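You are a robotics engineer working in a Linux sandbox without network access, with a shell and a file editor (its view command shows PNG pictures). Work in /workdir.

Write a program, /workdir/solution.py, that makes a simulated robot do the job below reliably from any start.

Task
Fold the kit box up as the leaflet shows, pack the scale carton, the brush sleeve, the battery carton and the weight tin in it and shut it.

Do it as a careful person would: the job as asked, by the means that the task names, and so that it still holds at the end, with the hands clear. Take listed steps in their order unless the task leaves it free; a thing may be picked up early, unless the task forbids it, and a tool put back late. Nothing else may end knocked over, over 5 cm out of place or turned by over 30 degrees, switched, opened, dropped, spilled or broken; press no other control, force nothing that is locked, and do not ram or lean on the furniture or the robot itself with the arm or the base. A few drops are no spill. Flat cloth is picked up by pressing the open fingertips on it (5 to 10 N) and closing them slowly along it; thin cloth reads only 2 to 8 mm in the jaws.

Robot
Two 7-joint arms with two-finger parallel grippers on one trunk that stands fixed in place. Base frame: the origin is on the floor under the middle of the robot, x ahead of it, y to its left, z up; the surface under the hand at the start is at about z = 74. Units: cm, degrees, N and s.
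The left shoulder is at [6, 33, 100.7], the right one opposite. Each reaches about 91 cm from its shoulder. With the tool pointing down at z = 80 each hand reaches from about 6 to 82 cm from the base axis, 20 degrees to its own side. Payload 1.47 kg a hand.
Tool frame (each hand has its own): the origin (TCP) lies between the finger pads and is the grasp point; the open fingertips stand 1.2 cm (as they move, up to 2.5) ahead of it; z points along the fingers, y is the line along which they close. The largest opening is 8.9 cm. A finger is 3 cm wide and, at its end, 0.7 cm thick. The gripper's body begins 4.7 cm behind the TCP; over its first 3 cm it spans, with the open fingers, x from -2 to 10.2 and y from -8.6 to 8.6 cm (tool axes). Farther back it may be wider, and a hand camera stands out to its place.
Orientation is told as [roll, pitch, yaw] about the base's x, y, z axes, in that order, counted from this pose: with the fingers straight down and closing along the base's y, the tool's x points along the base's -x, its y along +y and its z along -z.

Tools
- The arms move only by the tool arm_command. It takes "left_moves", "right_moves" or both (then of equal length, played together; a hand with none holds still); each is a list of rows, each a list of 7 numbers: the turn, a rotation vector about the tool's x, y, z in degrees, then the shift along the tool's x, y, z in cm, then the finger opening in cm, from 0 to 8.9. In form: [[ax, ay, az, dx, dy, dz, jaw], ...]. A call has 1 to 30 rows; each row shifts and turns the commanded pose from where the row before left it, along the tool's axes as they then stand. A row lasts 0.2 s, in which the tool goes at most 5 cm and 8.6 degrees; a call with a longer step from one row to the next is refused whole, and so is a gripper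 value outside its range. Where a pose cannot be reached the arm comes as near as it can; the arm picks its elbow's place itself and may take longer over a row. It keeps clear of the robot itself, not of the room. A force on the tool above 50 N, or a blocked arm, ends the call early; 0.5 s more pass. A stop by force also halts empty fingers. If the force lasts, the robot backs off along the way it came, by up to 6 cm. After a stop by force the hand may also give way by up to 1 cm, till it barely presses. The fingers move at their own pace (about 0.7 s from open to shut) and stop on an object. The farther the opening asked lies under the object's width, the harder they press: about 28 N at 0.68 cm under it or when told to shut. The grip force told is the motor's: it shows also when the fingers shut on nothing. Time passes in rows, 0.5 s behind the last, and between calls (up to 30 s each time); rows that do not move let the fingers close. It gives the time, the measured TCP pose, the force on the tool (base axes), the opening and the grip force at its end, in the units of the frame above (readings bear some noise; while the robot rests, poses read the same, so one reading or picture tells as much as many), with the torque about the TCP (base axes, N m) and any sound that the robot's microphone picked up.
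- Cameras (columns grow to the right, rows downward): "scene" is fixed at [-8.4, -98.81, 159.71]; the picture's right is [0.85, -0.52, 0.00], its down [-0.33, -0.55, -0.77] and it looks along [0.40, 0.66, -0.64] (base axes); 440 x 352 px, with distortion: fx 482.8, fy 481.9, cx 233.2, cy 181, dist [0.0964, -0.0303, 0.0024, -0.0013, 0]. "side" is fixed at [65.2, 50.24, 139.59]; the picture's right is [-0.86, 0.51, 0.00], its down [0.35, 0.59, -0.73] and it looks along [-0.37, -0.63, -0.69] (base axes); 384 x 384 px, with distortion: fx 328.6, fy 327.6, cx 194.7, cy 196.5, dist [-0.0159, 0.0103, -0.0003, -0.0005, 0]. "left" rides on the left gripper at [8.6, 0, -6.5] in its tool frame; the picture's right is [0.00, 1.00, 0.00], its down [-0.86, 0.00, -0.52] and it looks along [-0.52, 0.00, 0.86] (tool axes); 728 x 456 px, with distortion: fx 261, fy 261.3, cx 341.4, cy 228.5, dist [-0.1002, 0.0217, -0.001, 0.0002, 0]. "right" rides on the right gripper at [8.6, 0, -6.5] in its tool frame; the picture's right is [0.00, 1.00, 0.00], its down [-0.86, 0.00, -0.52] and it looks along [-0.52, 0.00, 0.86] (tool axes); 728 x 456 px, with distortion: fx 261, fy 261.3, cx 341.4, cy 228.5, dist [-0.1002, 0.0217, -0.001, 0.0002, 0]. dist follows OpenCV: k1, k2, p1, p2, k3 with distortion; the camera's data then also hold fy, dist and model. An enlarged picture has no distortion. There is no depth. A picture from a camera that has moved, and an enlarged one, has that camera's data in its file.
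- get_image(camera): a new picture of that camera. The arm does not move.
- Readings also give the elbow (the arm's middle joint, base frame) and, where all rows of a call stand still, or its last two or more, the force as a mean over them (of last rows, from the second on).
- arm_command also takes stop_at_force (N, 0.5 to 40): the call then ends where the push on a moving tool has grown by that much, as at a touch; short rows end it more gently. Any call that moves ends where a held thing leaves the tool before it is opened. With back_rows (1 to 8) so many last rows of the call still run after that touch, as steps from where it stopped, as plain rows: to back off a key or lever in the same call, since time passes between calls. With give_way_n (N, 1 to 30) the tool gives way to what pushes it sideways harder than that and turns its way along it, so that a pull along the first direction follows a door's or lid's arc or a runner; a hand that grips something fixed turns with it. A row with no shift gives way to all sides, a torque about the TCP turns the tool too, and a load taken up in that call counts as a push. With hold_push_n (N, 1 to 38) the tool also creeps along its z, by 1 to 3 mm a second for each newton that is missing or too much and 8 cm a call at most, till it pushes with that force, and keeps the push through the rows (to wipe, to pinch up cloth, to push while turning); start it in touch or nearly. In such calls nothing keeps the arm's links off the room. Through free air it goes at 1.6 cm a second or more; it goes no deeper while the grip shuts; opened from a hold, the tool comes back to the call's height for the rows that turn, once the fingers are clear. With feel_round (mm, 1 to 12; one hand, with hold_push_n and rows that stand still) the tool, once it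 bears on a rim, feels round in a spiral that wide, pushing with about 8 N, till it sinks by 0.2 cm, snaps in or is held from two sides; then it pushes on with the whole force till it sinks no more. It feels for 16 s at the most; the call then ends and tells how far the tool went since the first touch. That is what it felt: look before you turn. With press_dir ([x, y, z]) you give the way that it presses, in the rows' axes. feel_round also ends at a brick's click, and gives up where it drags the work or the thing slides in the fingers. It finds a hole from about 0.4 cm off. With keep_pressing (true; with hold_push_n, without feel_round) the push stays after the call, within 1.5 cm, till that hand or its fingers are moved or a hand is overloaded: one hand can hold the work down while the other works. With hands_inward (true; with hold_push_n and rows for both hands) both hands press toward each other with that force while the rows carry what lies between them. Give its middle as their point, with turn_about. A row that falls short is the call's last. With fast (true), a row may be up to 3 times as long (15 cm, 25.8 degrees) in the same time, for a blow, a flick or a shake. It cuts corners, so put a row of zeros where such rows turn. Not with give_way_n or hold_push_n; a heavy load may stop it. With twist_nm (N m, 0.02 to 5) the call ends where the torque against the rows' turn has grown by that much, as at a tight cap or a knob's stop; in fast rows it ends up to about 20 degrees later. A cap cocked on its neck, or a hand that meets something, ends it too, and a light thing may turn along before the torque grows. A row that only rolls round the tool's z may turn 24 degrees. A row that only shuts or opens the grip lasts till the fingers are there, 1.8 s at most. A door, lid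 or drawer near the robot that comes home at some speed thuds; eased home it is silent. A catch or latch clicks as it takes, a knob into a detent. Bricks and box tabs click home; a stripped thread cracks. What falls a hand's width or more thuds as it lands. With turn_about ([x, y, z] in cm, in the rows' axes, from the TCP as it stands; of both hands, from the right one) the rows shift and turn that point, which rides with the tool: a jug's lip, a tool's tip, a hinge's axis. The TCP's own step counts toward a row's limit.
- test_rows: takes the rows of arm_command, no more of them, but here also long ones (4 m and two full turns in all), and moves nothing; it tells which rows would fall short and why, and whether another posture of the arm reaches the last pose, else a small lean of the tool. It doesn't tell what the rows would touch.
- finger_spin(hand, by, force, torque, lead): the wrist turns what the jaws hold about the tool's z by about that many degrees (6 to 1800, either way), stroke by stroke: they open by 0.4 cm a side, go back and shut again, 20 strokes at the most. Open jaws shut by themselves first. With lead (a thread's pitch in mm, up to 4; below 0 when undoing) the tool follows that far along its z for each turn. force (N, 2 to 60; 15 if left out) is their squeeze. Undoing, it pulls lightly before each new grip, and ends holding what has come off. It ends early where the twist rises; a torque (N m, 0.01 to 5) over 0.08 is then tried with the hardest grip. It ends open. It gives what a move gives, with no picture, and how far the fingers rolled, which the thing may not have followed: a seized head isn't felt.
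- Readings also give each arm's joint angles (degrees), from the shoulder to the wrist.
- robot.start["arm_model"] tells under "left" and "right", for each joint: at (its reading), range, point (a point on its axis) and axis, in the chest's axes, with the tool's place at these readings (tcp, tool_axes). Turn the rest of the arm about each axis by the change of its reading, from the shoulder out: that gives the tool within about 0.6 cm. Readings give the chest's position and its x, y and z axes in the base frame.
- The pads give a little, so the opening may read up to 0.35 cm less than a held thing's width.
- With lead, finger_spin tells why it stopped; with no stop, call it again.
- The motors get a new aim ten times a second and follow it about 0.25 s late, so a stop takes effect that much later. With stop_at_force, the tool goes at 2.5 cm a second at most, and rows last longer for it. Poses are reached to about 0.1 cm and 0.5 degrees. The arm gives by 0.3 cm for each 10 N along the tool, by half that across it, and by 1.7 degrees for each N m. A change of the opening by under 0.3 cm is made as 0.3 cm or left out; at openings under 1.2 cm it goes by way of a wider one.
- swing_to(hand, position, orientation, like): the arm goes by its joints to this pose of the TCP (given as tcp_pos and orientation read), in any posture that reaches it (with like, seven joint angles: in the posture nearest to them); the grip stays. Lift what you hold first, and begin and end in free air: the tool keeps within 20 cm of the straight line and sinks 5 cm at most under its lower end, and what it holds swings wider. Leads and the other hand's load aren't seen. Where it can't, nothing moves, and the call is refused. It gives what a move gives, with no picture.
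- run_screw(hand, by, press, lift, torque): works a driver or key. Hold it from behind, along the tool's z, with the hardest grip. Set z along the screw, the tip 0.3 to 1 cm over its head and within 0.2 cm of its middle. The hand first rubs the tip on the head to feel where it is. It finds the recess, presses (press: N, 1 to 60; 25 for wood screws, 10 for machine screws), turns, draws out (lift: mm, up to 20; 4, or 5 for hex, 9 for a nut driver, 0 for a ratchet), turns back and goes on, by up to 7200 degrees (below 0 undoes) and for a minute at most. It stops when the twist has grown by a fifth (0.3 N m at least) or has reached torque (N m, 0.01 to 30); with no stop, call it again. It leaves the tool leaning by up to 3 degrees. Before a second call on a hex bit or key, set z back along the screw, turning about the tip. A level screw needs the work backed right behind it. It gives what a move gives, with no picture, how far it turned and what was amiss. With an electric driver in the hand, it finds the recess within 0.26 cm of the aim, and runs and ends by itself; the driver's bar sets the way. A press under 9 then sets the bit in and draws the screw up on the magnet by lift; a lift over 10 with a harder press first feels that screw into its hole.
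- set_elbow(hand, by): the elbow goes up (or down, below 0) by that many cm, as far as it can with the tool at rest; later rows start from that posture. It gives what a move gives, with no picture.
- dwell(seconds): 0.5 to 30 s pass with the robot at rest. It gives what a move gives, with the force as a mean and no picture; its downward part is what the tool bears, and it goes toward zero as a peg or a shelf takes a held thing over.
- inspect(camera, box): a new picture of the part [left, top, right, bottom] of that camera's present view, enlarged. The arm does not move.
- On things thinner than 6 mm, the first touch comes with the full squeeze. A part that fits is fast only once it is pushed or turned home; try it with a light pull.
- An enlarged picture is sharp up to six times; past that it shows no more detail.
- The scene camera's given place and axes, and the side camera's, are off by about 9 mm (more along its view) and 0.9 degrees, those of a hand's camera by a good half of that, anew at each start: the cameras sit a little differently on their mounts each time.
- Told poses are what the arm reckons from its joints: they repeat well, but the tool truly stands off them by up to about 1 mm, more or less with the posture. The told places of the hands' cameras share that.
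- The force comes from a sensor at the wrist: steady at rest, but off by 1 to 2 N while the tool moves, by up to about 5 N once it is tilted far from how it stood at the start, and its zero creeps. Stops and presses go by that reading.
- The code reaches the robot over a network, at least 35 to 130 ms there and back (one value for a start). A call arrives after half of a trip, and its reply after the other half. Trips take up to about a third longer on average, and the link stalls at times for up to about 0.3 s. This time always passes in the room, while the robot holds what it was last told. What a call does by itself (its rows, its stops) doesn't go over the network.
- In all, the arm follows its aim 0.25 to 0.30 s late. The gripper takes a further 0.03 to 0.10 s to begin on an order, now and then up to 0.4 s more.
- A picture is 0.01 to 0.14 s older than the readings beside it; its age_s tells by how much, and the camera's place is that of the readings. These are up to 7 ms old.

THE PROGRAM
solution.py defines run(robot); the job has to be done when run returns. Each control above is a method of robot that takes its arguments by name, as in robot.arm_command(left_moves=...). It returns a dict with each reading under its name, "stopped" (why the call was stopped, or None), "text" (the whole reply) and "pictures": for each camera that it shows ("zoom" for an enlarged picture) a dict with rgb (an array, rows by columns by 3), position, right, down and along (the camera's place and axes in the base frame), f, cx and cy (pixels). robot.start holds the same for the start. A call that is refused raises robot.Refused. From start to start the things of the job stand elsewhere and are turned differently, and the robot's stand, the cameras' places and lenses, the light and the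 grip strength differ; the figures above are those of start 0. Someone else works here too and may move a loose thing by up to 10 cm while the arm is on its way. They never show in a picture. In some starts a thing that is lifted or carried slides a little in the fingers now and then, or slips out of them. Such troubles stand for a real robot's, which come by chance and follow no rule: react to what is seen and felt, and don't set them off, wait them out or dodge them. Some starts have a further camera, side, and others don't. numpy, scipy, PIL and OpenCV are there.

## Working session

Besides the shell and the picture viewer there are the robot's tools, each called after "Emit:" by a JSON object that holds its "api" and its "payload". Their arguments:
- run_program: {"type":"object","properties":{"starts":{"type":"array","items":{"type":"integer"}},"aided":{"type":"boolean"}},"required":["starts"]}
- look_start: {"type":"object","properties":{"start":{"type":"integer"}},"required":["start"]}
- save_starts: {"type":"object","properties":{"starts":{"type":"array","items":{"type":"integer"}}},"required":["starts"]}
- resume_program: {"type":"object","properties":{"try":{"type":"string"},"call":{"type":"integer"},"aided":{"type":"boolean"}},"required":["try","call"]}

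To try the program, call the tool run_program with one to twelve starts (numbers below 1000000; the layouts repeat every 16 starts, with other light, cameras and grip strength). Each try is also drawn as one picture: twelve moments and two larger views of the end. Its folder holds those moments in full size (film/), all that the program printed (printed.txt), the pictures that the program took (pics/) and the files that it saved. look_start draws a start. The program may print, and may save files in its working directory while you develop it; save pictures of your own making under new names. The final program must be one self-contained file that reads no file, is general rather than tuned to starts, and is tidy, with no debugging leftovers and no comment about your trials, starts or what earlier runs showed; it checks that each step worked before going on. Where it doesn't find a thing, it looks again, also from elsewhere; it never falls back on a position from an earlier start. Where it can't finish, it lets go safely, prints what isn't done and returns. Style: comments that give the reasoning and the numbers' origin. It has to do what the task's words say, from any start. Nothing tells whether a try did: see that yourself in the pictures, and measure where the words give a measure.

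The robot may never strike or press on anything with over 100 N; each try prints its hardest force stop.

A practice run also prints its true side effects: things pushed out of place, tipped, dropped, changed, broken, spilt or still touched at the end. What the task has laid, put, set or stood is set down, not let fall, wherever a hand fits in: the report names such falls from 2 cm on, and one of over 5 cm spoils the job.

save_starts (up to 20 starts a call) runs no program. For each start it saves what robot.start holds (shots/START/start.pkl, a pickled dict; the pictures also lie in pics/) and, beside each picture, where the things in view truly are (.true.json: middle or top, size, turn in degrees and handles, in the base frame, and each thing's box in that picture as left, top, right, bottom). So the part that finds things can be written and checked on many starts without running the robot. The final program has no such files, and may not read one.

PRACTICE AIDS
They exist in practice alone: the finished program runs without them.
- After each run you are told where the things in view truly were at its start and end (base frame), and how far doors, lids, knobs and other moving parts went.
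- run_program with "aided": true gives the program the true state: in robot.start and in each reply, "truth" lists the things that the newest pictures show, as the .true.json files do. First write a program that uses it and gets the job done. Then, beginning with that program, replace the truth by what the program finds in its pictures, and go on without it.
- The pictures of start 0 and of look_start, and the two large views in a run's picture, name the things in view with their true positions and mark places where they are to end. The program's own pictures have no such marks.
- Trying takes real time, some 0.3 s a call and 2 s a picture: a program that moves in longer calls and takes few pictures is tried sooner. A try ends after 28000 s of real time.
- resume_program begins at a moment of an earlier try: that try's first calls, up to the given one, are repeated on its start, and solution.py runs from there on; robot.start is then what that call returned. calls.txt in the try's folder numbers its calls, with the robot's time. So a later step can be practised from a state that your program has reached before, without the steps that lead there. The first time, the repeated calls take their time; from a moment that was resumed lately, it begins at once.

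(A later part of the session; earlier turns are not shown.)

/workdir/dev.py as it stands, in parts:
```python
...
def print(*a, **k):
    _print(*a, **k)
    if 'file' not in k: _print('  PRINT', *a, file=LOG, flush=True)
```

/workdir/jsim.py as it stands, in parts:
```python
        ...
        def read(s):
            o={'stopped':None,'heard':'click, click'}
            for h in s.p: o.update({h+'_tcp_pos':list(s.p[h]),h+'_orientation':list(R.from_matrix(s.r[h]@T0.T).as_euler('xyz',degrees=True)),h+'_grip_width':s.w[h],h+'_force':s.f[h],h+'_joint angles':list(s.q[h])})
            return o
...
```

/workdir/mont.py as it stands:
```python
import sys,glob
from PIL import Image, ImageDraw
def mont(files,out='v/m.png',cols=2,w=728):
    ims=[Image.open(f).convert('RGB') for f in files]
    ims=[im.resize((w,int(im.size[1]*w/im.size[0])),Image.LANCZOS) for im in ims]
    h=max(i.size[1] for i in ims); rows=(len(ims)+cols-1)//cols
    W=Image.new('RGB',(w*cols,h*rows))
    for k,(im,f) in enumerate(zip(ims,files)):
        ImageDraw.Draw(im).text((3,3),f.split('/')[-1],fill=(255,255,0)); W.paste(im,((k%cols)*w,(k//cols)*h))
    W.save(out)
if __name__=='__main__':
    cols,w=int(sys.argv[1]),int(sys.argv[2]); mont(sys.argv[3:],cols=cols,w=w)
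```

View /workdir/runs/106_start410/film.png

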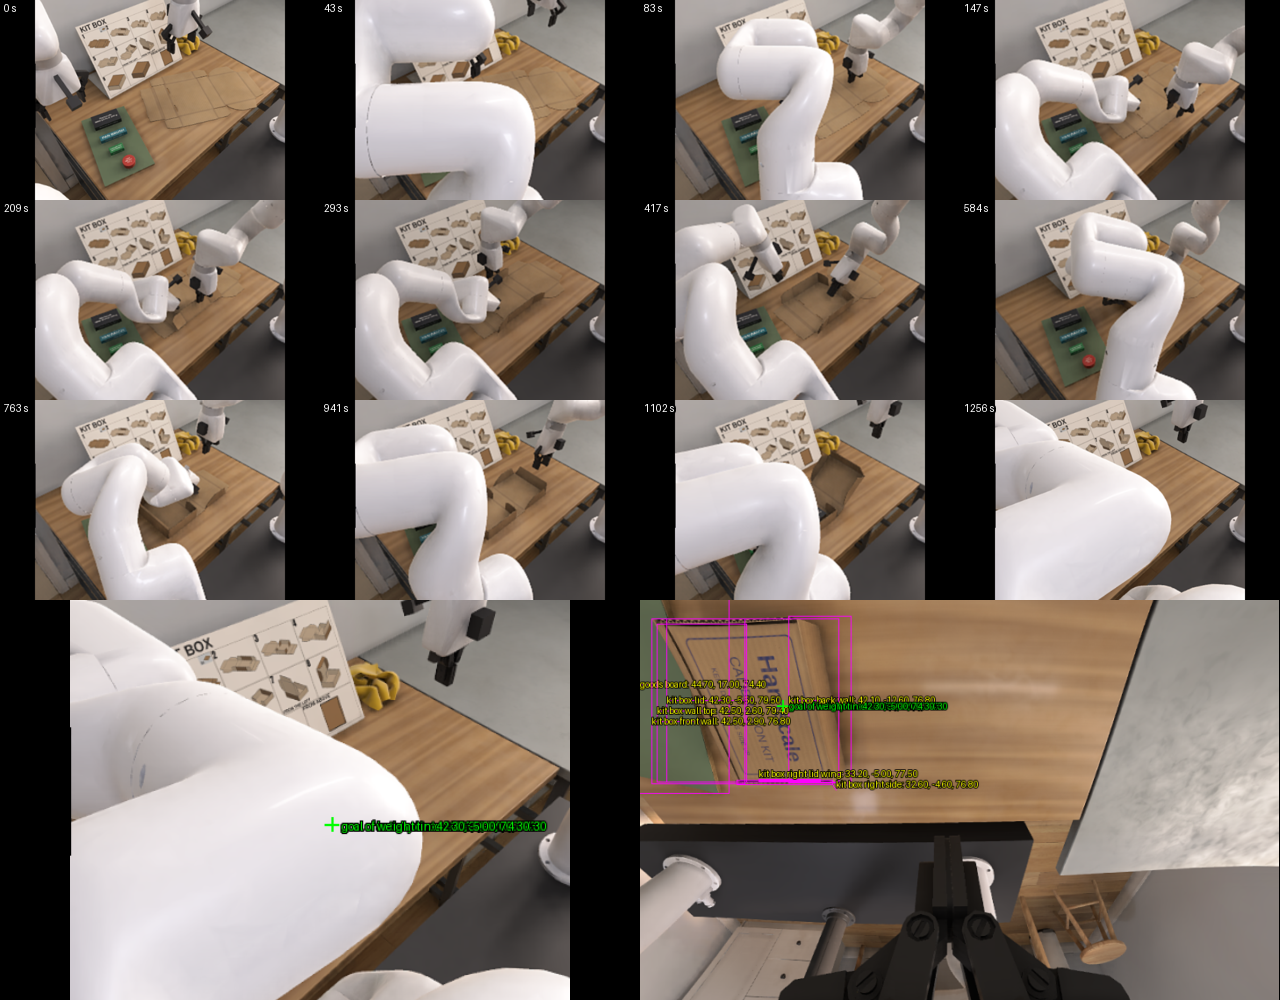

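Emit:
{"api": "run_program", "payload": {"starts": [414,415,416,421,422,423]}}

```text
start 414: the program ran to its end; ended at 1256 s after 637 calls; force stops 0; side effects: none; picture: runs/107_start414/film.png
truly, at the start (base frame, cm): kit box middle [38.4, -25.4, 74.1], turned 172.0 degrees; scale carton middle [40.5, 9.7, 75.9], turned 77.0 degrees; kit box inside top [38.4, -25.6, 74.3], turned 172.0 degrees; brush sleeve middle [48.3, 7.9, 75.7], turned 77.0 degrees; battery carton middle [53.9, 5.5, 75.7], turned 77.0 degrees; weight tin middle [60.6, 6.0, 75.8], turned 77.0 degrees; goods board middle [50.2, 7.4, 74.4], turned 77.0 degrees; kit box left side middle [50.7, -27.0, 74.1], turned to 0.0 degrees (shut 90.0, open 0.0); kit box front wall middle [39.8, -15.2, 74.1], turned to -0.0 degrees (shut 90.0, open 0.0); kit box left front ear middle [52.0, -16.9, 74.1], turned to -0.0 degrees (shut 90.0, open 0.0); kit box wall top middle [40.2, -12.2, 74.1], turned to -0.0 degrees (shut 90.0, open 0.0); kit box back wall middle [37.1, -35.6, 74.1], turned to -0.0 degrees (shut 90.0, open 0.0); kit box inner wall middle [40.6, -9.3, 74.1], turned to -0.0 degrees (shut 90.0, open 0.0); kit box left back ear middle [49.3, -37.2, 74.1], turned to 0.0 degrees (shut 90.0, open 0.0); kit box right side middle [26.2, -23.8, 74.1], turned to -0.0 degrees (shut 90.0, open 0.0); kit box right front ear middle [27.6, -13.6, 74.1], turned to -0.0 degrees (shut 90.0, open 0.0)
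truly, at the end (base frame, cm): kit box middle [44.9, -13.9, 74.1], turned 176.0 degrees; scale carton middle [41.0, -14.6, 75.3], turned 87.0 degrees; kit box inside top [44.9, -14.1, 74.3], turned 176.0 degrees; brush sleeve middle [46.9, -14.2, 75.1], turned 87.0 degrees; battery carton middle [50.5, -17.8, 75.1], turned -4.0 degrees; kit box right back ear middle [37.7, -20.9, 76.8], turned to 89.6 degrees (shut 90.0, open 0.0); kit box back wall middle [44.4, -21.6, 76.8], turned to 89.5 degrees (shut 90.0, open 0.0); kit box lid middle [44.9, -14.5, 79.2], turned to 92.4 degrees (shut 90.0, open 0.0); kit box right lid wing middle [35.7, -13.7, 77.2], turned to 91.4 degrees (shut 90.0, open 0.0); kit box left back ear middle [51.2, -21.7, 76.8], turned to 89.6 degrees (shut 90.0, open 0.0); kit box right side middle [35.2, -13.3, 76.8], turned to 89.5 degrees (shut 90.0, open 0.0); kit box wall top middle [45.3, -6.6, 79.4], turned to 90.8 degrees (shut 90.0, open 0.0); kit box left lid wing middle [54.1, -14.8, 77.2], turned to 89.3 degrees (shut 90.0, open 0.0); kit box left side middle [54.5, -14.5, 76.8], turned to 89.5 degrees (shut 90.0, open 0.0); kit box right front ear middle [38.6, -6.2, 76.8], turned to 89.6 degrees (shut 90.0, open 0.0); kit box lid flap middle [45.3, -7.4, 76.8], turned to 87.7 degrees (shut 90.0, open 0.0)
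truly, parts that move: kit box left side turns from 90 (shut) to 0 (open) degrees: 0 at the start, 0 to 139.6 on the way, 89.5 at the end; kit box front wall turns from 90 (shut) to 0 (open) degrees: -0 at the start, -0 to 90.5 on the way, 89.5 at the end; kit box left front ear turns from 90 (shut) to 0 (open) degrees: -0 at the start, -10.4 to 140 on the way, 89.6 at the end; kit box wall top turns from 90 (shut) to 0 (open) degrees: -0 at the start, -0 to 92.1 on the way, 90.8 at the end; kit box back wall turns from 90 (shut) to 0 (open) degrees: -0 at the start, -0.9 to 89.6 on the way, 89.5 at the end; kit box inner wall turns from 90 (shut) to 0 (open) degrees: -0 at the start, -2.8 to 120.6 on the way, 88.4 at the end; kit box left back ear turns from 90 (shut) to 0 (open) degrees: 0 at the start, -10.3 to 146.3 on the way, 89.6 at the end; kit box right side turns from 90 (shut) to 0 (open) degrees: -0 at the start, -0 to 145.5 on the way, 89.5 at the end
Trying again: the scale carton has moved
The box is folded, packed and shut.

start 415: the program ran to its end; ended at 1404 s after 715 calls; force stops 0; side effects: none; picture: runs/107_start415/film.png
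truly, at the start (base frame, cm): kit box middle [43.2, -17.9, 74.1], turned 166.0 degrees; scale carton middle [55.5, 19.9, 75.9], turned -89.0 degrees; kit box inside top [43.2, -18.1, 74.3], turned 166.0 degrees; brush sleeve middle [47.5, 19.8, 75.7], turned -89.0 degrees; battery carton middle [41.5, 20.7, 75.7], turned -89.0 degrees; weight tin middle [35.0, 18.7, 75.8], turned -89.0 degrees; goods board middle [45.5, 19.8, 74.4], turned -89.0 degrees; kit box front wall middle [45.7, -7.9, 74.1], turned to -0.0 degrees (shut 90.0, open 0.0); kit box wall top middle [46.4, -4.9, 74.1], turned to -0.0 degrees (shut 90.0, open 0.0); kit box inner wall middle [47.1, -2.1, 74.1], turned to -0.0 degrees (shut 90.0, open 0.0); kit box left front ear middle [57.6, -10.8, 74.1], turned to -0.0 degrees (shut 90.0, open 0.0); kit box right front ear middle [33.7, -5.0, 74.1], turned to -0.0 degrees (shut 90.0, open 0.0); kit box left side middle [55.2, -20.8, 74.1], turned to 0.0 degrees (shut 90.0, open 0.0); kit box right side middle [31.2, -15.0, 74.1], turned to 0.0 degrees (shut 90.0, open 0.0); kit box back wall middle [40.8, -27.9, 74.1], turned to -0.0 degrees (shut 90.0, open 0.0); kit box left back ear middle [52.7, -30.8, 74.1], turned to 0.0 degrees (shut 90.0, open 0.0)
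truly, at the end (base frame, cm): kit box middle [42.4, -0.7, 74.1], turned 179.0 degrees; scale carton middle [38.7, -0.8, 75.3], turned -91.0 degrees; kit box inside top [42.4, -0.9, 74.3], turned 179.0 degrees; brush sleeve middle [44.4, -1.0, 75.1], turned -91.0 degrees; battery carton middle [48.3, -4.3, 75.1], turned 178.0 degrees; weight tin middle [48.5, 1.0, 75.2], turned 180.0 degrees; goods board middle [45.5, 19.8, 74.4], turned -89.0 degrees; kit box wall top middle [42.6, 6.6, 79.4], turned to 93.7 degrees (shut 90.0, open 0.0); kit box back wall middle [42.2, -8.5, 76.8], turned to 87.6 degrees (shut 90.0, open 0.0); kit box right back ear middle [35.5, -7.9, 76.8], turned to 89.5 degrees (shut 90.0, open 0.0); kit box right front ear middle [35.9, 6.8, 76.8], turned to 89.6 degrees (shut 90.0, open 0.0); kit box front wall middle [42.6, 7.0, 76.8], turned to 89.5 degrees (shut 90.0, open 0.0); kit box lid flap middle [42.6, 5.8, 77.4], turned to 87.7 degrees (shut 90.0, open 0.0); kit box inner wall middle [42.6, 6.2, 76.8], turned to 85.5 degrees (shut 90.0, open 0.0); kit box left back ear middle [49.0, -8.2, 76.8], turned to 89.5 degrees (shut 90.0, open 0.0); kit box left front ear middle [49.3, 6.4, 76.8], turned to 89.6 degrees (shut 90.0, open 0.0)
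truly, parts that move: kit box front wall turns from 90 (shut) to 0 (open) degrees: -0 at the start, -0 to 92 on the way, 89.5 at the end; kit box wall top turns from 90 (shut) to 0 (open) degrees: -0 at the start, -0 to 101.5 on the way, 93.7 at the end; kit box inner wall turns from 90 (shut) to 0 (open) degrees: -0 at the start, -2.8 to 109.3 on the way, 85.5 at the end; kit box left front ear turns from 90 (shut) to 0 (open) degrees: -0 at the start, -10.8 to 139.6 on the way, 89.6 at the end; kit box right front ear turns from 90 (shut) to 0 (open) degrees: -0 at the start, -26.2 to 140.9 on the way, 89.6 at the end; kit box left side turns from 90 (shut) to 0 (open) degrees: 0 at the start, 0 to 139.9 on the way, 89.7 at the end; kit box right side turns from 90 (shut) to 0 (open) degrees: 0 at the start, 0 to 145.6 on the way, 89.7 at the end; kit box back wall turns from 90 (shut) to 0 (open) degrees: -0 at the start, -0.3 to 90 on the way, 87.6 at the end
Trying again: the tabs do not click into their slots
Trying again: the tabs do not click into their slots
Trying again: the battery carton has moved
The box is folded, packed and shut.

start 416: the program ran to its end; ended at 1192 s after 623 calls; force stops 0; side effects: none; picture: runs/107_start416/film.png
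truly, at the start (base frame, cm): kit box middle [37.5, -12.6, 74.1], turned -176.0 degrees; scale carton middle [52.7, 16.9, 75.9], turned -87.0 degrees; kit box inside top [37.5, -12.8, 74.3], turned -176.0 degrees; brush sleeve middle [44.7, 16.5, 75.7], turned -87.0 degrees; battery carton middle [38.6, 17.2, 75.7], turned -87.0 degrees; weight tin middle [32.2, 14.9, 75.8], turned -87.0 degrees; kit box left back ear middle [50.5, -22.0, 74.1], turned to 0.0 degrees (shut 90.0, open 0.0); leaflet middle [71.8, -10.2, 87.3], turned -88.0 degrees; goods board middle [42.7, 16.4, 74.4], turned -87.0 degrees; kit box left lid wing middle [50.1, -32.2, 74.1], turned to 0.0 degrees (shut 90.0, open 0.0); kit box left side middle [49.8, -11.7, 74.1], turned to 0.0 degrees (shut 90.0, open 0.0); kit box back wall middle [38.2, -22.9, 74.1], turned to -0.0 degrees (shut 90.0, open 0.0); kit box lid middle [38.9, -32.7, 74.1], turned to 0.0 degrees (shut 90.0, open 0.0); kit box left front ear middle [49.0, -1.5, 74.1], turned to -0.0 degrees (shut 90.0, open 0.0); kit box inner wall middle [36.3, 3.6, 74.1], turned to -0.0 degrees (shut 90.0, open 0.0); duster middle [71.8, -44.8, 76.1], its own corners [[65.7, -47.5, 74.1], [62.3, -39.9, 74.4], [73.2, -49.9, 78.2], [77.3, -53.2, 74.1]], 21% lying open
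truly, at the end (base frame, cm): kit box middle [42.1, -4.0, 74.1], turned 179.0 degrees; scale carton middle [38.4, -4.3, 75.3], turned -90.0 degrees; kit box inside top [42.1, -4.2, 74.3], turned 179.0 degrees; brush sleeve middle [44.0, -4.3, 75.1], turned -90.0 degrees; battery carton middle [47.9, -7.3, 75.1], turned 179.0 degrees; weight tin middle [48.0, -2.2, 75.2], turned -178.0 degrees; kit box back wall middle [42.0, -11.8, 76.8], turned to 87.6 degrees (shut 90.0, open 0.0); goods board middle [42.7, 16.4, 74.4], turned -87.0 degrees; kit box right back ear middle [35.2, -11.3, 76.8], turned to 89.5 degrees (shut 90.0, open 0.0); kit box left back ear middle [48.7, -11.5, 76.8], turned to 89.5 degrees (shut 90.0, open 0.0); kit box lid middle [42.0, -4.7, 79.4], turned to 93.1 degrees (shut 90.0, open 0.0); kit box wall top middle [42.1, 3.3, 79.4], turned to 91.4 degrees (shut 90.0, open 0.0); kit box right lid wing middle [32.9, -4.3, 77.3], turned to 90.7 degrees (shut 90.0, open 0.0); kit box front wall middle [42.1, 3.7, 76.8], turned to 89.5 degrees (shut 90.0, open 0.0); kit box right side middle [32.4, -3.9, 76.8], turned to 89.5 degrees (shut 90.0, open 0.0); kit box right front ear middle [35.4, 3.4, 76.8], turned to 89.6 degrees (shut 90.0, open 0.0)
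truly, parts that move: kit box left back ear turns from 90 (shut) to 0 (open) degrees: 0 at the start, -11.7 to 143.6 on the way, 89.5 at the end; kit box left lid wing turns from 90 (shut) to 0 (open) degrees: 0 at the start, 0 to 150.8 on the way, 90 at the end; kit box left side turns from 90 (shut) to 0 (open) degrees: 0 at the start, 0 to 140.3 on the way, 89.5 at the end; kit box back wall turns from 90 (shut) to 0 (open) degrees: -0 at the start, -0.2 to 89.8 on the way, 87.6 at the end; kit box lid turns from 90 (shut) to 0 (open) degrees: 0 at the start, -0.4 to 93.1 on the way, 93.1 at the end; kit box left front ear turns from 90 (shut) to 0 (open) degrees: -0 at the start, -11.7 to 141 on the way, 89.6 at the end; kit box inner wall turns from 90 (shut) to 0 (open) degrees: -0 at the start, -1.4 to 123 on the way, 87.9 at the end; kit box lid flap turns from 90 (shut) to 0 (open) degrees: 0 at the start, 0 to 118.3 on the way, 86.7 at the end
The box is folded, packed and shut.

start 421: the program ran to its end; ended at 1208 s after 636 calls; force stops 0; side effects: none; picture: runs/107_start421/film.png
truly, at the start (base frame, cm): kit box middle [39.7, -18.9, 74.1], turned 173.0 degrees; scale carton middle [56.1, 9.9, 75.9], turned -100.0 degrees; kit box inside top [39.7, -19.0, 74.3], turned 173.0 degrees; brush sleeve middle [48.3, 11.3, 75.7], turned -100.0 degrees; battery carton middle [42.5, 13.4, 75.7], turned -100.0 degrees; weight tin middle [35.8, 12.5, 75.8], turned -100.0 degrees; goods board middle [46.3, 11.7, 74.4], turned -100.0 degrees; kit box inner wall middle [41.7, -2.7, 74.1], turned to -0.0 degrees (shut 90.0, open 0.0); kit box front wall middle [40.9, -8.6, 74.1], turned to -0.0 degrees (shut 90.0, open 0.0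); kit box left side middle [51.9, -20.4, 74.1], turned to 0.0 degrees (shut 90.0, open 0.0); kit box wall top middle [41.3, -5.6, 74.1], turned to -0.0 degrees (shut 90.0, open 0.0); kit box left front ear middle [53.1, -10.2, 74.1], turned to -0.0 degrees (shut 90.0, open 0.0); kit box back wall middle [38.4, -29.1, 74.1], turned to -0.0 degrees (shut 90.0, open 0.0); kit box right side middle [27.5, -17.4, 74.1], turned to -0.0 degrees (shut 90.0, open 0.0); kit box left back ear middle [50.7, -30.5, 74.1], turned to 0.0 degrees (shut 90.0, open 0.0); kit box right front ear middle [28.7, -7.2, 74.1], turned to -0.0 degrees (shut 90.0, open 0.0)
truly, at the end (base frame, cm): kit box middle [43.5, -9.4, 74.1], turned 178.0 degrees; scale carton middle [39.8, -9.4, 75.3], turned -91.0 degrees; kit box inside top [43.5, -9.5, 74.3], turned 178.0 degrees; brush sleeve middle [45.6, -9.4, 75.1], turned -91.0 degrees; battery carton middle [49.4, -12.7, 75.1], turned 179.0 degrees; kit box right back ear middle [36.6, -16.5, 76.8], turned to 89.5 degrees (shut 90.0, open 0.0); kit box back wall middle [43.3, -17.1, 76.8], turned to 87.6 degrees (shut 90.0, open 0.0); kit box lid middle [43.5, -10.1, 79.5], turned to 92.3 degrees (shut 90.0, open 0.0); kit box left back ear middle [50.1, -16.9, 76.8], turned to 89.5 degrees (shut 90.0, open 0.0); kit box right lid wing middle [34.4, -9.5, 77.4], turned to 91.0 degrees (shut 90.0, open 0.0); kit box right side middle [33.9, -9.1, 76.8], turned to 89.5 degrees (shut 90.0, open 0.0); goods board middle [46.3, 11.7, 74.4], turned -100.0 degrees; kit box left lid wing middle [52.8, -10.0, 77.4], turned to 89.1 degrees (shut 90.0, open 0.0); kit box left side middle [53.2, -9.6, 76.8], turned to 89.4 degrees (shut 90.0, open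 0.0); kit box wall top middle [43.8, -2.0, 79.4], turned to 91.0 degrees (shut 90.0, open 0.0); kit box lid flap middle [43.7, -2.8, 77.3], turned to 87.4 degrees (shut 90.0, open 0.0)
truly, parts that move: kit box inner wall turns from 90 (shut) to 0 (open) degrees: -0 at the start, -3.2 to 122.8 on the way, 88.2 at the end; kit box front wall turns from 90 (shut) to 0 (open) degrees: -0 at the start, -0 to 90.5 on the way, 89.5 at the end; kit box left side turns from 90 (shut) to 0 (open) degrees: 0 at the start, 0 to 140.2 on the way, 89.4 at the end; kit box wall top turns from 90 (shut) to 0 (open) degrees: -0 at the start, -0 to 92.7 on the way, 91 at the end; kit box left front ear turns from 90 (shut) to 0 (open) degrees: -0 at the start, -11.5 to 138.2 on the way, 89.6 at the end; kit box back wall turns from 90 (shut) to 0 (open) degrees: -0 at the start, -0.6 to 89.7 on the way, 87.6 at the end; kit box right side turns from 90 (shut) to 0 (open) degrees: -0 at the start, -0 to 146.2 on the way, 89.5 at the end; kit box left back ear turns from 90 (shut) to 0 (open) degrees: 0 at the start, -11.5 to 144.8 on the way, 89.5 at the end
The box is folded, packed and shut.

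start 422: the program ran to its end; ended at 1258 s after 660 calls; force stops 0; side effects: none; picture: runs/107_start422/film.png
truly, at the start (base frame, cm): kit box middle [35.8, -7.3, 74.1], turned 166.0 degrees; scale carton middle [48.4, 22.2, 75.9], turned -92.0 degrees; kit box inside top [35.8, -7.4, 74.3], turned 166.0 degrees; brush sleeve middle [40.4, 22.4, 75.7], turned -92.0 degrees; battery carton middle [34.5, 23.6, 75.7], turned -92.0 degrees; weight tin middle [27.9, 21.9, 75.8], turned -92.0 degrees; kit box left lid wing middle [41.9, -29.8, 74.1], turned to 0.0 degrees (shut 90.0, open 0.0); duster middle [71.8, -39.8, 76.1], its own corners [[65.7, -42.5, 74.1], [62.3, -34.9, 74.4], [73.2, -44.9, 78.2], [77.3, -48.2, 74.1]], 21% lying open; kit box left back ear middle [45.3, -20.1, 74.1], turned to 0.0 degrees (shut 90.0, open 0.0); kit box left side middle [47.8, -10.2, 74.1], turned to 0.0 degrees (shut 90.0, open 0.0); kit box lid middle [31.0, -26.8, 74.1], turned to -0.0 degrees (shut 90.0, open 0.0); kit box lid flap middle [28.8, -35.9, 74.1], turned to 0.0 degrees (shut 90.0, open 0.0); kit box back wall middle [33.4, -17.3, 74.1], turned to -0.0 degrees (shut 90.0, open 0.0); goods board middle [38.4, 22.5, 74.4], turned -92.0 degrees; kit box left front ear middle [50.2, -0.2, 74.1], turned to -0.0 degrees (shut 90.0, open 0.0); leaflet middle [68.8, 4.4, 87.3], turned -87.0 degrees
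truly, at the end (base frame, cm): kit box middle [41.2, 2.0, 74.1], turned 178.0 degrees; scale carton middle [37.6, 2.1, 75.3], turned -92.0 degrees; kit box inside top [41.2, 1.9, 74.3], turned 178.0 degrees; brush sleeve middle [43.3, 1.8, 75.1], turned -92.0 degrees; battery carton middle [47.0, -1.4, 75.1], turned 178.0 degrees; goods board middle [38.4, 22.5, 74.4], turned -92.0 degrees; kit box wall top middle [41.5, 9.4, 79.4], turned to 91.5 degrees (shut 90.0, open 0.0); kit box front wall middle [41.6, 9.7, 76.8], turned to 89.5 degrees (shut 90.0, open 0.0); kit box lid flap middle [41.5, 8.5, 77.3], turned to 87.6 degrees (shut 90.0, open 0.0); kit box inner wall middle [41.5, 9.0, 76.8], turned to 87.7 degrees (shut 90.0, open 0.0); kit box left front ear middle [48.3, 9.1, 76.8], turned to 89.6 degrees (shut 90.0, open 0.0); kit box back wall middle [40.9, -5.7, 76.8], turned to 87.6 degrees (shut 90.0, open 0.0); kit box right back ear middle [34.2, -5.0, 76.8], turned to 89.5 degrees (shut 90.0, open 0.0); kit box lid middle [41.2, 1.3, 79.5], turned to 92.1 degrees (shut 90.0, open 0.0); kit box left back ear middle [47.7, -5.6, 76.8], turned to 89.5 degrees (shut 90.0, open 0.0); kit box right lid wing middle [32.1, 2.0, 77.5], turned to 90.6 degrees (shut 90.0, open 0.0)
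truly, parts that move: kit box left lid wing turns from 90 (shut) to 0 (open) degrees: 0 at the start, 0 to 150.4 on the way, 89.7 at the end; kit box left back ear turns from 90 (shut) to 0 (open) degrees: 0 at the start, -12.3 to 144.6 on the way, 89.5 at the end; kit box left side turns from 90 (shut) to 0 (open) degrees: 0 at the start, 0 to 140.6 on the way, 89.5 at the end; kit box lid turns from 90 (shut) to 0 (open) degrees: -0 at the start, -0.4 to 92.1 on the way, 92.1 at the end; kit box lid flap turns from 90 (shut) to 0 (open) degrees: 0 at the start, 0 to 118.7 on the way, 87.6 at the end; kit box back wall turns from 90 (shut) to 0 (open) degrees: -0 at the start, -0.1 to 89.3 on the way, 87.6 at the end; kit box left front ear turns from 90 (shut) to 0 (open) degrees: -0 at the start, -12.3 to 139.3 on the way, 89.6 at the end; kit box right lid wing turns from 90 (shut) to 0 (open) degrees: 0 at the start, 0 to 151.8 on the way, 90.6 at the end
The box is folded, packed and shut.

start 423: the program ran to its end; ended at 1306 s after 653 calls; force stops 0; side effects: none; picture: runs/107_start423/film.png
truly, at the start (base frame, cm): kit box middle [46.5, -15.5, 74.1], turned -179.0 degrees; scale carton middle [54.6, 13.2, 75.9], turned -90.0 degrees; kit box inside top [46.5, -15.7, 74.3], turned -179.0 degrees; brush sleeve middle [46.6, 13.2, 75.7], turned -90.0 degrees; battery carton middle [40.6, 14.1, 75.7], turned -90.0 degrees; weight tin middle [34.1, 12.1, 75.8], turned -90.0 degrees; kit box right side middle [34.2, -15.7, 74.1], turned to 0.0 degrees (shut 90.0, open 0.0); kit box back wall middle [46.7, -25.9, 74.1], turned to -0.0 degrees (shut 90.0, open 0.0); kit box right back ear middle [34.4, -26.0, 74.1], turned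 to 0.0 degrees (shut 90.0, open 0.0); kit box front wall middle [46.4, -5.2, 74.1], turned to -0.0 degrees (shut 90.0, open 0.0); kit box right front ear middle [34.1, -5.5, 74.1], turned to -0.0 degrees (shut 90.0, open 0.0); kit box wall top middle [46.3, -2.2, 74.1], turned to -0.0 degrees (shut 90.0, open 0.0); kit box left side middle [58.9, -15.4, 74.1], turned to 0.0 degrees (shut 90.0, open 0.0); kit box left back ear middle [59.0, -25.6, 74.1], turned to 0.0 degrees (shut 90.0, open 0.0); kit box inner wall middle [46.3, 0.7, 74.1], turned to -0.0 degrees (shut 90.0, open 0.0); kit box lid middle [46.8, -35.7, 74.1], turned to 0.0 degrees (shut 90.0, open 0.0)
truly, at the end (base frame, cm): kit box middle [45.8, -6.9, 74.1], turned -178.0 degrees; scale carton middle [41.9, -7.5, 75.3], turned -88.0 degrees; kit box inside top [45.8, -7.0, 74.3], turned -178.0 degrees; brush sleeve middle [47.7, -7.0, 75.1], turned -87.0 degrees; battery carton middle [51.9, -9.9, 75.1], turned -179.0 degrees; weight tin middle [51.7, -4.8, 75.2], turned -177.0 degrees; kit box right back ear middle [39.3, -14.4, 76.8], turned to 89.5 degrees (shut 90.0, open 0.0); kit box back wall middle [46.0, -14.6, 76.8], turned to 87.6 degrees (shut 90.0, open 0.0); kit box lid middle [45.8, -7.6, 79.4], turned to 92.6 degrees (shut 90.0, open 0.0); goods board middle [44.6, 13.2, 74.4], turned -90.0 degrees; kit box right lid wing middle [36.7, -7.5, 77.4], turned to 91.1 degrees (shut 90.0, open 0.0); kit box left back ear middle [52.8, -14.0, 76.8], turned to 89.5 degrees (shut 90.0, open 0.0); kit box right side middle [36.1, -7.1, 76.8], turned to 89.4 degrees (shut 90.0, open 0.0); kit box wall top middle [45.6, 0.5, 79.4], turned to 90.8 degrees (shut 90.0, open 0.0); kit box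 left lid wing middle [55.1, -7.0, 77.4], turned to 88.5 degrees (shut 90.0, open 0.0); kit box left side middle [55.5, -6.6, 76.8], turned to 89.4 degrees (shut 90.0, open 0.0)
truly, parts that move: kit box right side turns from 90 (shut) to 0 (open) degrees: 0 at the start, 0 to 144.7 on the way, 89.4 at the end; kit box back wall turns from 90 (shut) to 0 (open) degrees: -0 at the start, -0.7 to 90 on the way, 87.6 at the end; kit box right back ear turns from 90 (shut) to 0 (open) degrees: 0 at the start, -23.8 to 145.9 on the way, 89.5 at the end; kit box front wall turns from 90 (shut) to 0 (open) degrees: -0 at the start, -0 to 90.6 on the way, 89.5 at the end; kit box right front ear turns from 90 (shut) to 0 (open) degrees: -0 at the start, -23.8 to 140.9 on the way, 89.6 at the end; kit box wall top turns from 90 (shut) to 0 (open) degrees: -0 at the start, -0 to 92.5 on the way, 90.8 at the end; kit box left side turns from 90 (shut) to 0 (open) degrees: 0 at the start, 0 to 141.2 on the way, 89.4 at the end; kit box left back ear turns from 90 (shut) to 0 (open) degrees: 0 at the start, -13.6 to 144.1 on the way, 89.5 at the end
Trying again: the battery carton has moved
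The box is folded, packed and shut.
```

```bash
cd /workdir; F=""; for r in 414 421 422 415; do R=runs/107_start$r/pics; F="$F $R/$(ls $R | grep left.png | tail -2 | head -1) $R/$(ls $R | grep left.png | tail -1)"; done; python mont.py 4 480 $F; ls runs/107_start415/pics | grep png | sed -n 28,44p | tr '\n' ' '; awk '{c=substr($4,1,1); if($4=="get_image")c="I"; if($4=="swing_to")c="S"; if($4=="dwell")c="D"; if($4=="arm_command")c="."; printf "%s", c; if(NR%100==0)printf "\n"}' runs/107_start415/calls.txt
```

```text
187_right.png 199_right.png 202_right.png 214_right.png 223_right.png 231_left.png 243_left.png 246_left.png 257_left.png 260_left.png 273_left.png 286_left.png 304_left.png 406_left.png 419_left.png 427_right.png 440_right.png .S.S..I..I..I..I....I..I..I..I..I....I........I....I........I....I.......I..I...........I...........
I.....D.....I..I...........I...........I.....D.....I..I....D....I..I....D....I.......I.......I....D.
...I..I....D....I..I...........I...........I.SS.....D.D.....I........DDDD.......SS..................
........SS..........................SS................S..I.....D.....I.......I...........I..........
.I.....D.....I..I...........I...........I.....D.....I..I...........I...........I.....D.....I.......I
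.......I......D........D....I.......I.S..I...I.....I..I.......I..I.S..I...I.....I..I.......I..I.S..I
...I....I.S..I..I..I..I...I.....I..I.......I..I.S..I...I.....I..I.......I..I.......I...............D
........I......
```

View /workdir/v/m.png

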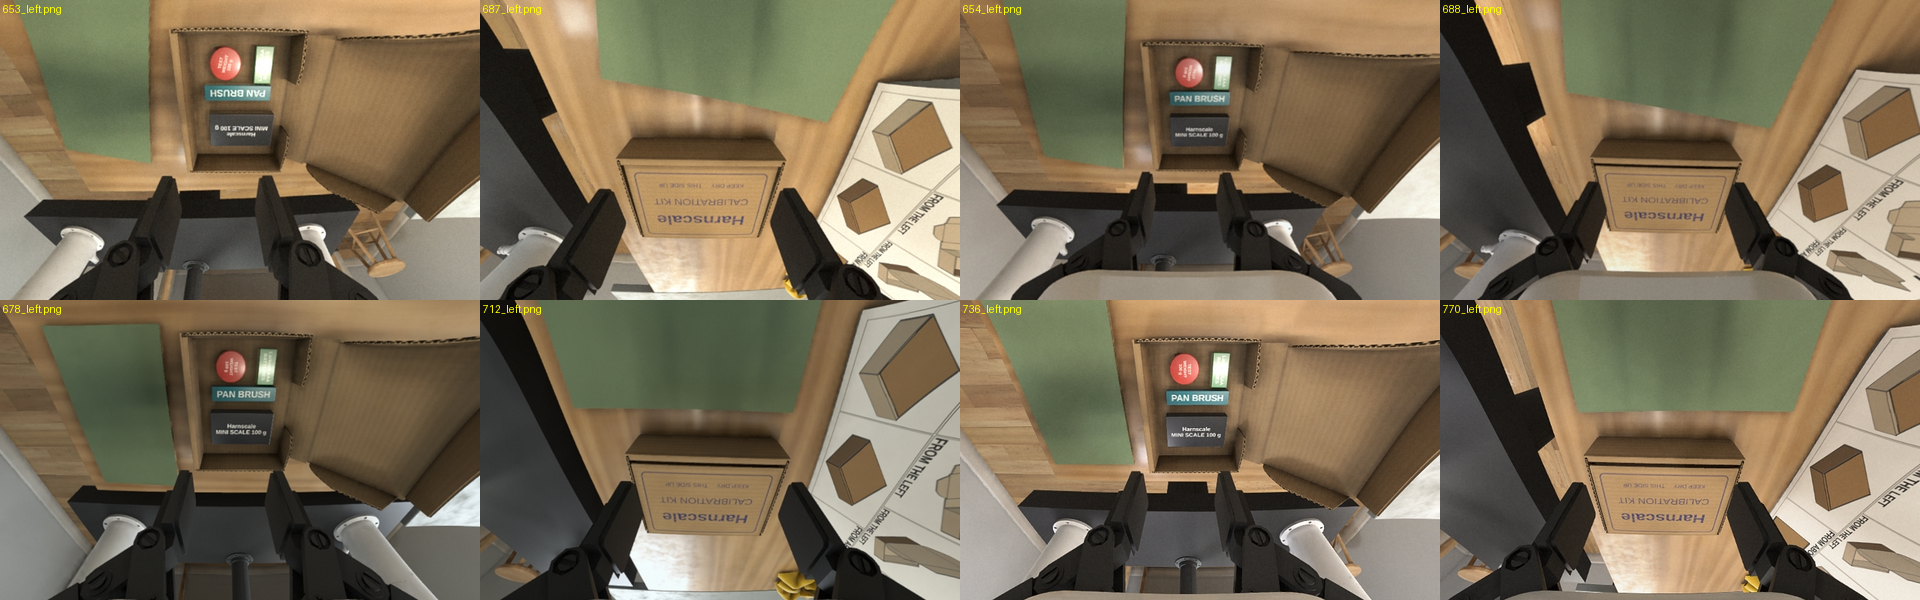

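```bash
cd /workdir; ls runs/107_start416/pics | grep png | sed -n 28,44p | tr '\n' ' '; A=runs/107_start415/pics; B=runs/107_start416/pics; L=($(ls $B | grep left.png | sed -n '12,17p')); echo ${L[@]}; sed -n 244,286p runs/107_start415/calls.txt | cut -d' ' -f1,2,4 | tr '\n' ';'; python mont.py 3 640 $A/286_left.png $A/304_left.png $A/406_left.png $(for k in 2 3 4; do echo $B/${L[$k]}; done)
```

```text
185_right.png 197_right.png 206_right.png 219_left.png 230_left.png 233_left.png 245_left.png 248_left.png 261_left.png 274_left.png 292_left.png 333_left.png 345_left.png 354_right.png 366_right.png 379_right.png 392_right.png 248_left.png 261_left.png 274_left.png 292_left.png 333_left.png 345_left.png
244 508.3 get_image;245 511.2 arm_command;246 512.9 swing_to;247 514.7 swing_to;248 515.8 arm_command;249 517.2 arm_command;250 519.1 arm_command;251 520.1 arm_command;252 525.8 arm_command;253 534.4 dwell;254 538.9 arm_command;255 542.5 dwell;256 543.9 arm_command;257 546.0 arm_command;258 547.0 arm_command;259 548.4 arm_command;260 549.3 arm_command;261 549.4 get_image;262 552.8 arm_command;263 553.6 arm_command;264 556.3 arm_command;265 559.9 arm_command;266 564.8 arm_command;267 567.6 arm_command;268 568.4 arm_command;269 570.1 arm_command;270 575.7 dwell;271 581.3 dwell;272 586.9 dwell;273 592.6 dwell;274 594.7 arm_command;275 597.7 arm_command;276 599.6 arm_command;277 600.8 arm_command;278 601.7 arm_command;279 603.1 arm_command;280 604.7 arm_command;281 606.2 swing_to;282 609.1 swing_to;283 610.1 arm_command;284 612.7 arm_command;285 614.1 arm_command;286 615.6 arm_command;
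```

View /workdir/v/m.png

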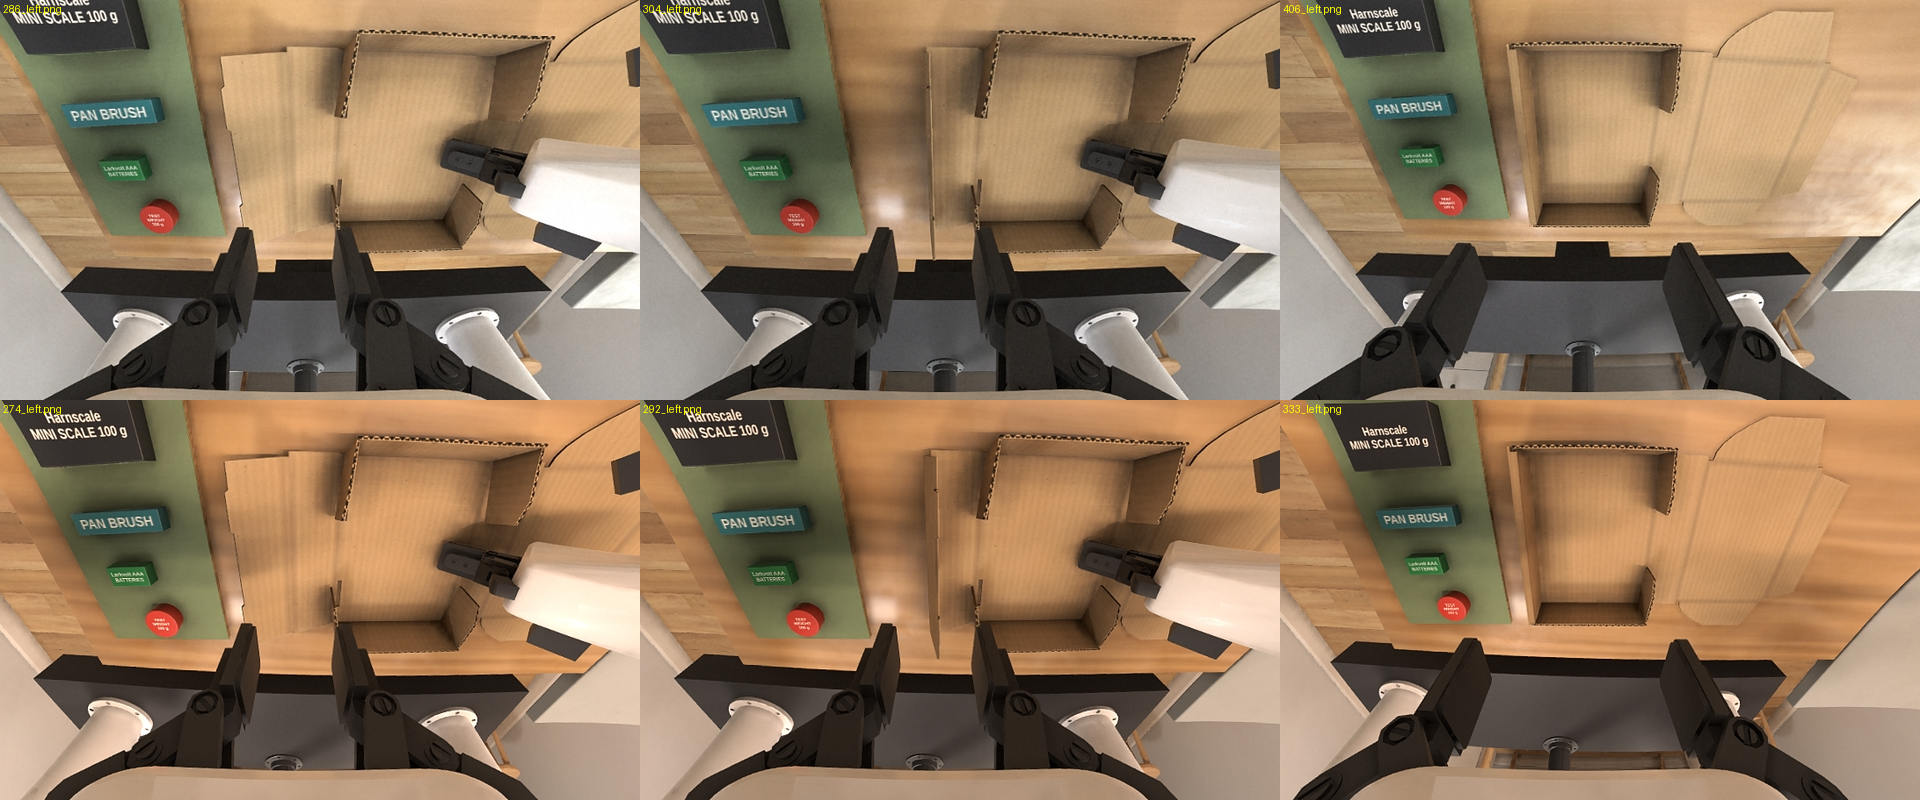

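```bash
cd /workdir; cmp solution.py final_106.py && cmp solution.py runs/107_start423/solution.py && echo "identical to the tried file"; python - <<'E'
import ast,re
s=open('solution.py').read(); t=ast.parse(s)
names=[n.name for n in ast.walk(t) if isinstance(n,(ast.FunctionDef,ast.ClassDef))]
names+=[x.id for n in t.body if isinstance(n,ast.Assign) for g in n.targets for x in ast.walk(g) if isinstance(x,ast.Name)]
names+=[(a.asname or a.name) for n in t.body if isinstance(n,(ast.Import,ast.ImportFrom)) for a in n.names]
print('unused:',[n for n in set(names) if len(re.findall(r'\b'+n+r'\b',s))<2 and n not in('run','__init__')])
print('lines',s.count('\n'),'longest',max(map(len,s.splitlines())))
E
grep -n -i "truth\|pickle\|open(\|\.load\|trial\|earlier run\|TODO" solution.py; grep -n "print(" solution.py
```

```text
identical to the tried file
unused: []
lines 1734 longest 110
992:                print('Trying again:', error)
1074:                print('Trying again:', error)
1444:                print('Trying again:', error)
1705:                print('Trying again:', error)
1718:                print(f'The {hand.name} hand stays where it is:', error)
1731:        print('The box is folded, packed and shut.')
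1733:        print(f'Stopped because {error}. Not done:', '; '.join(name for name, _ in steps))
```

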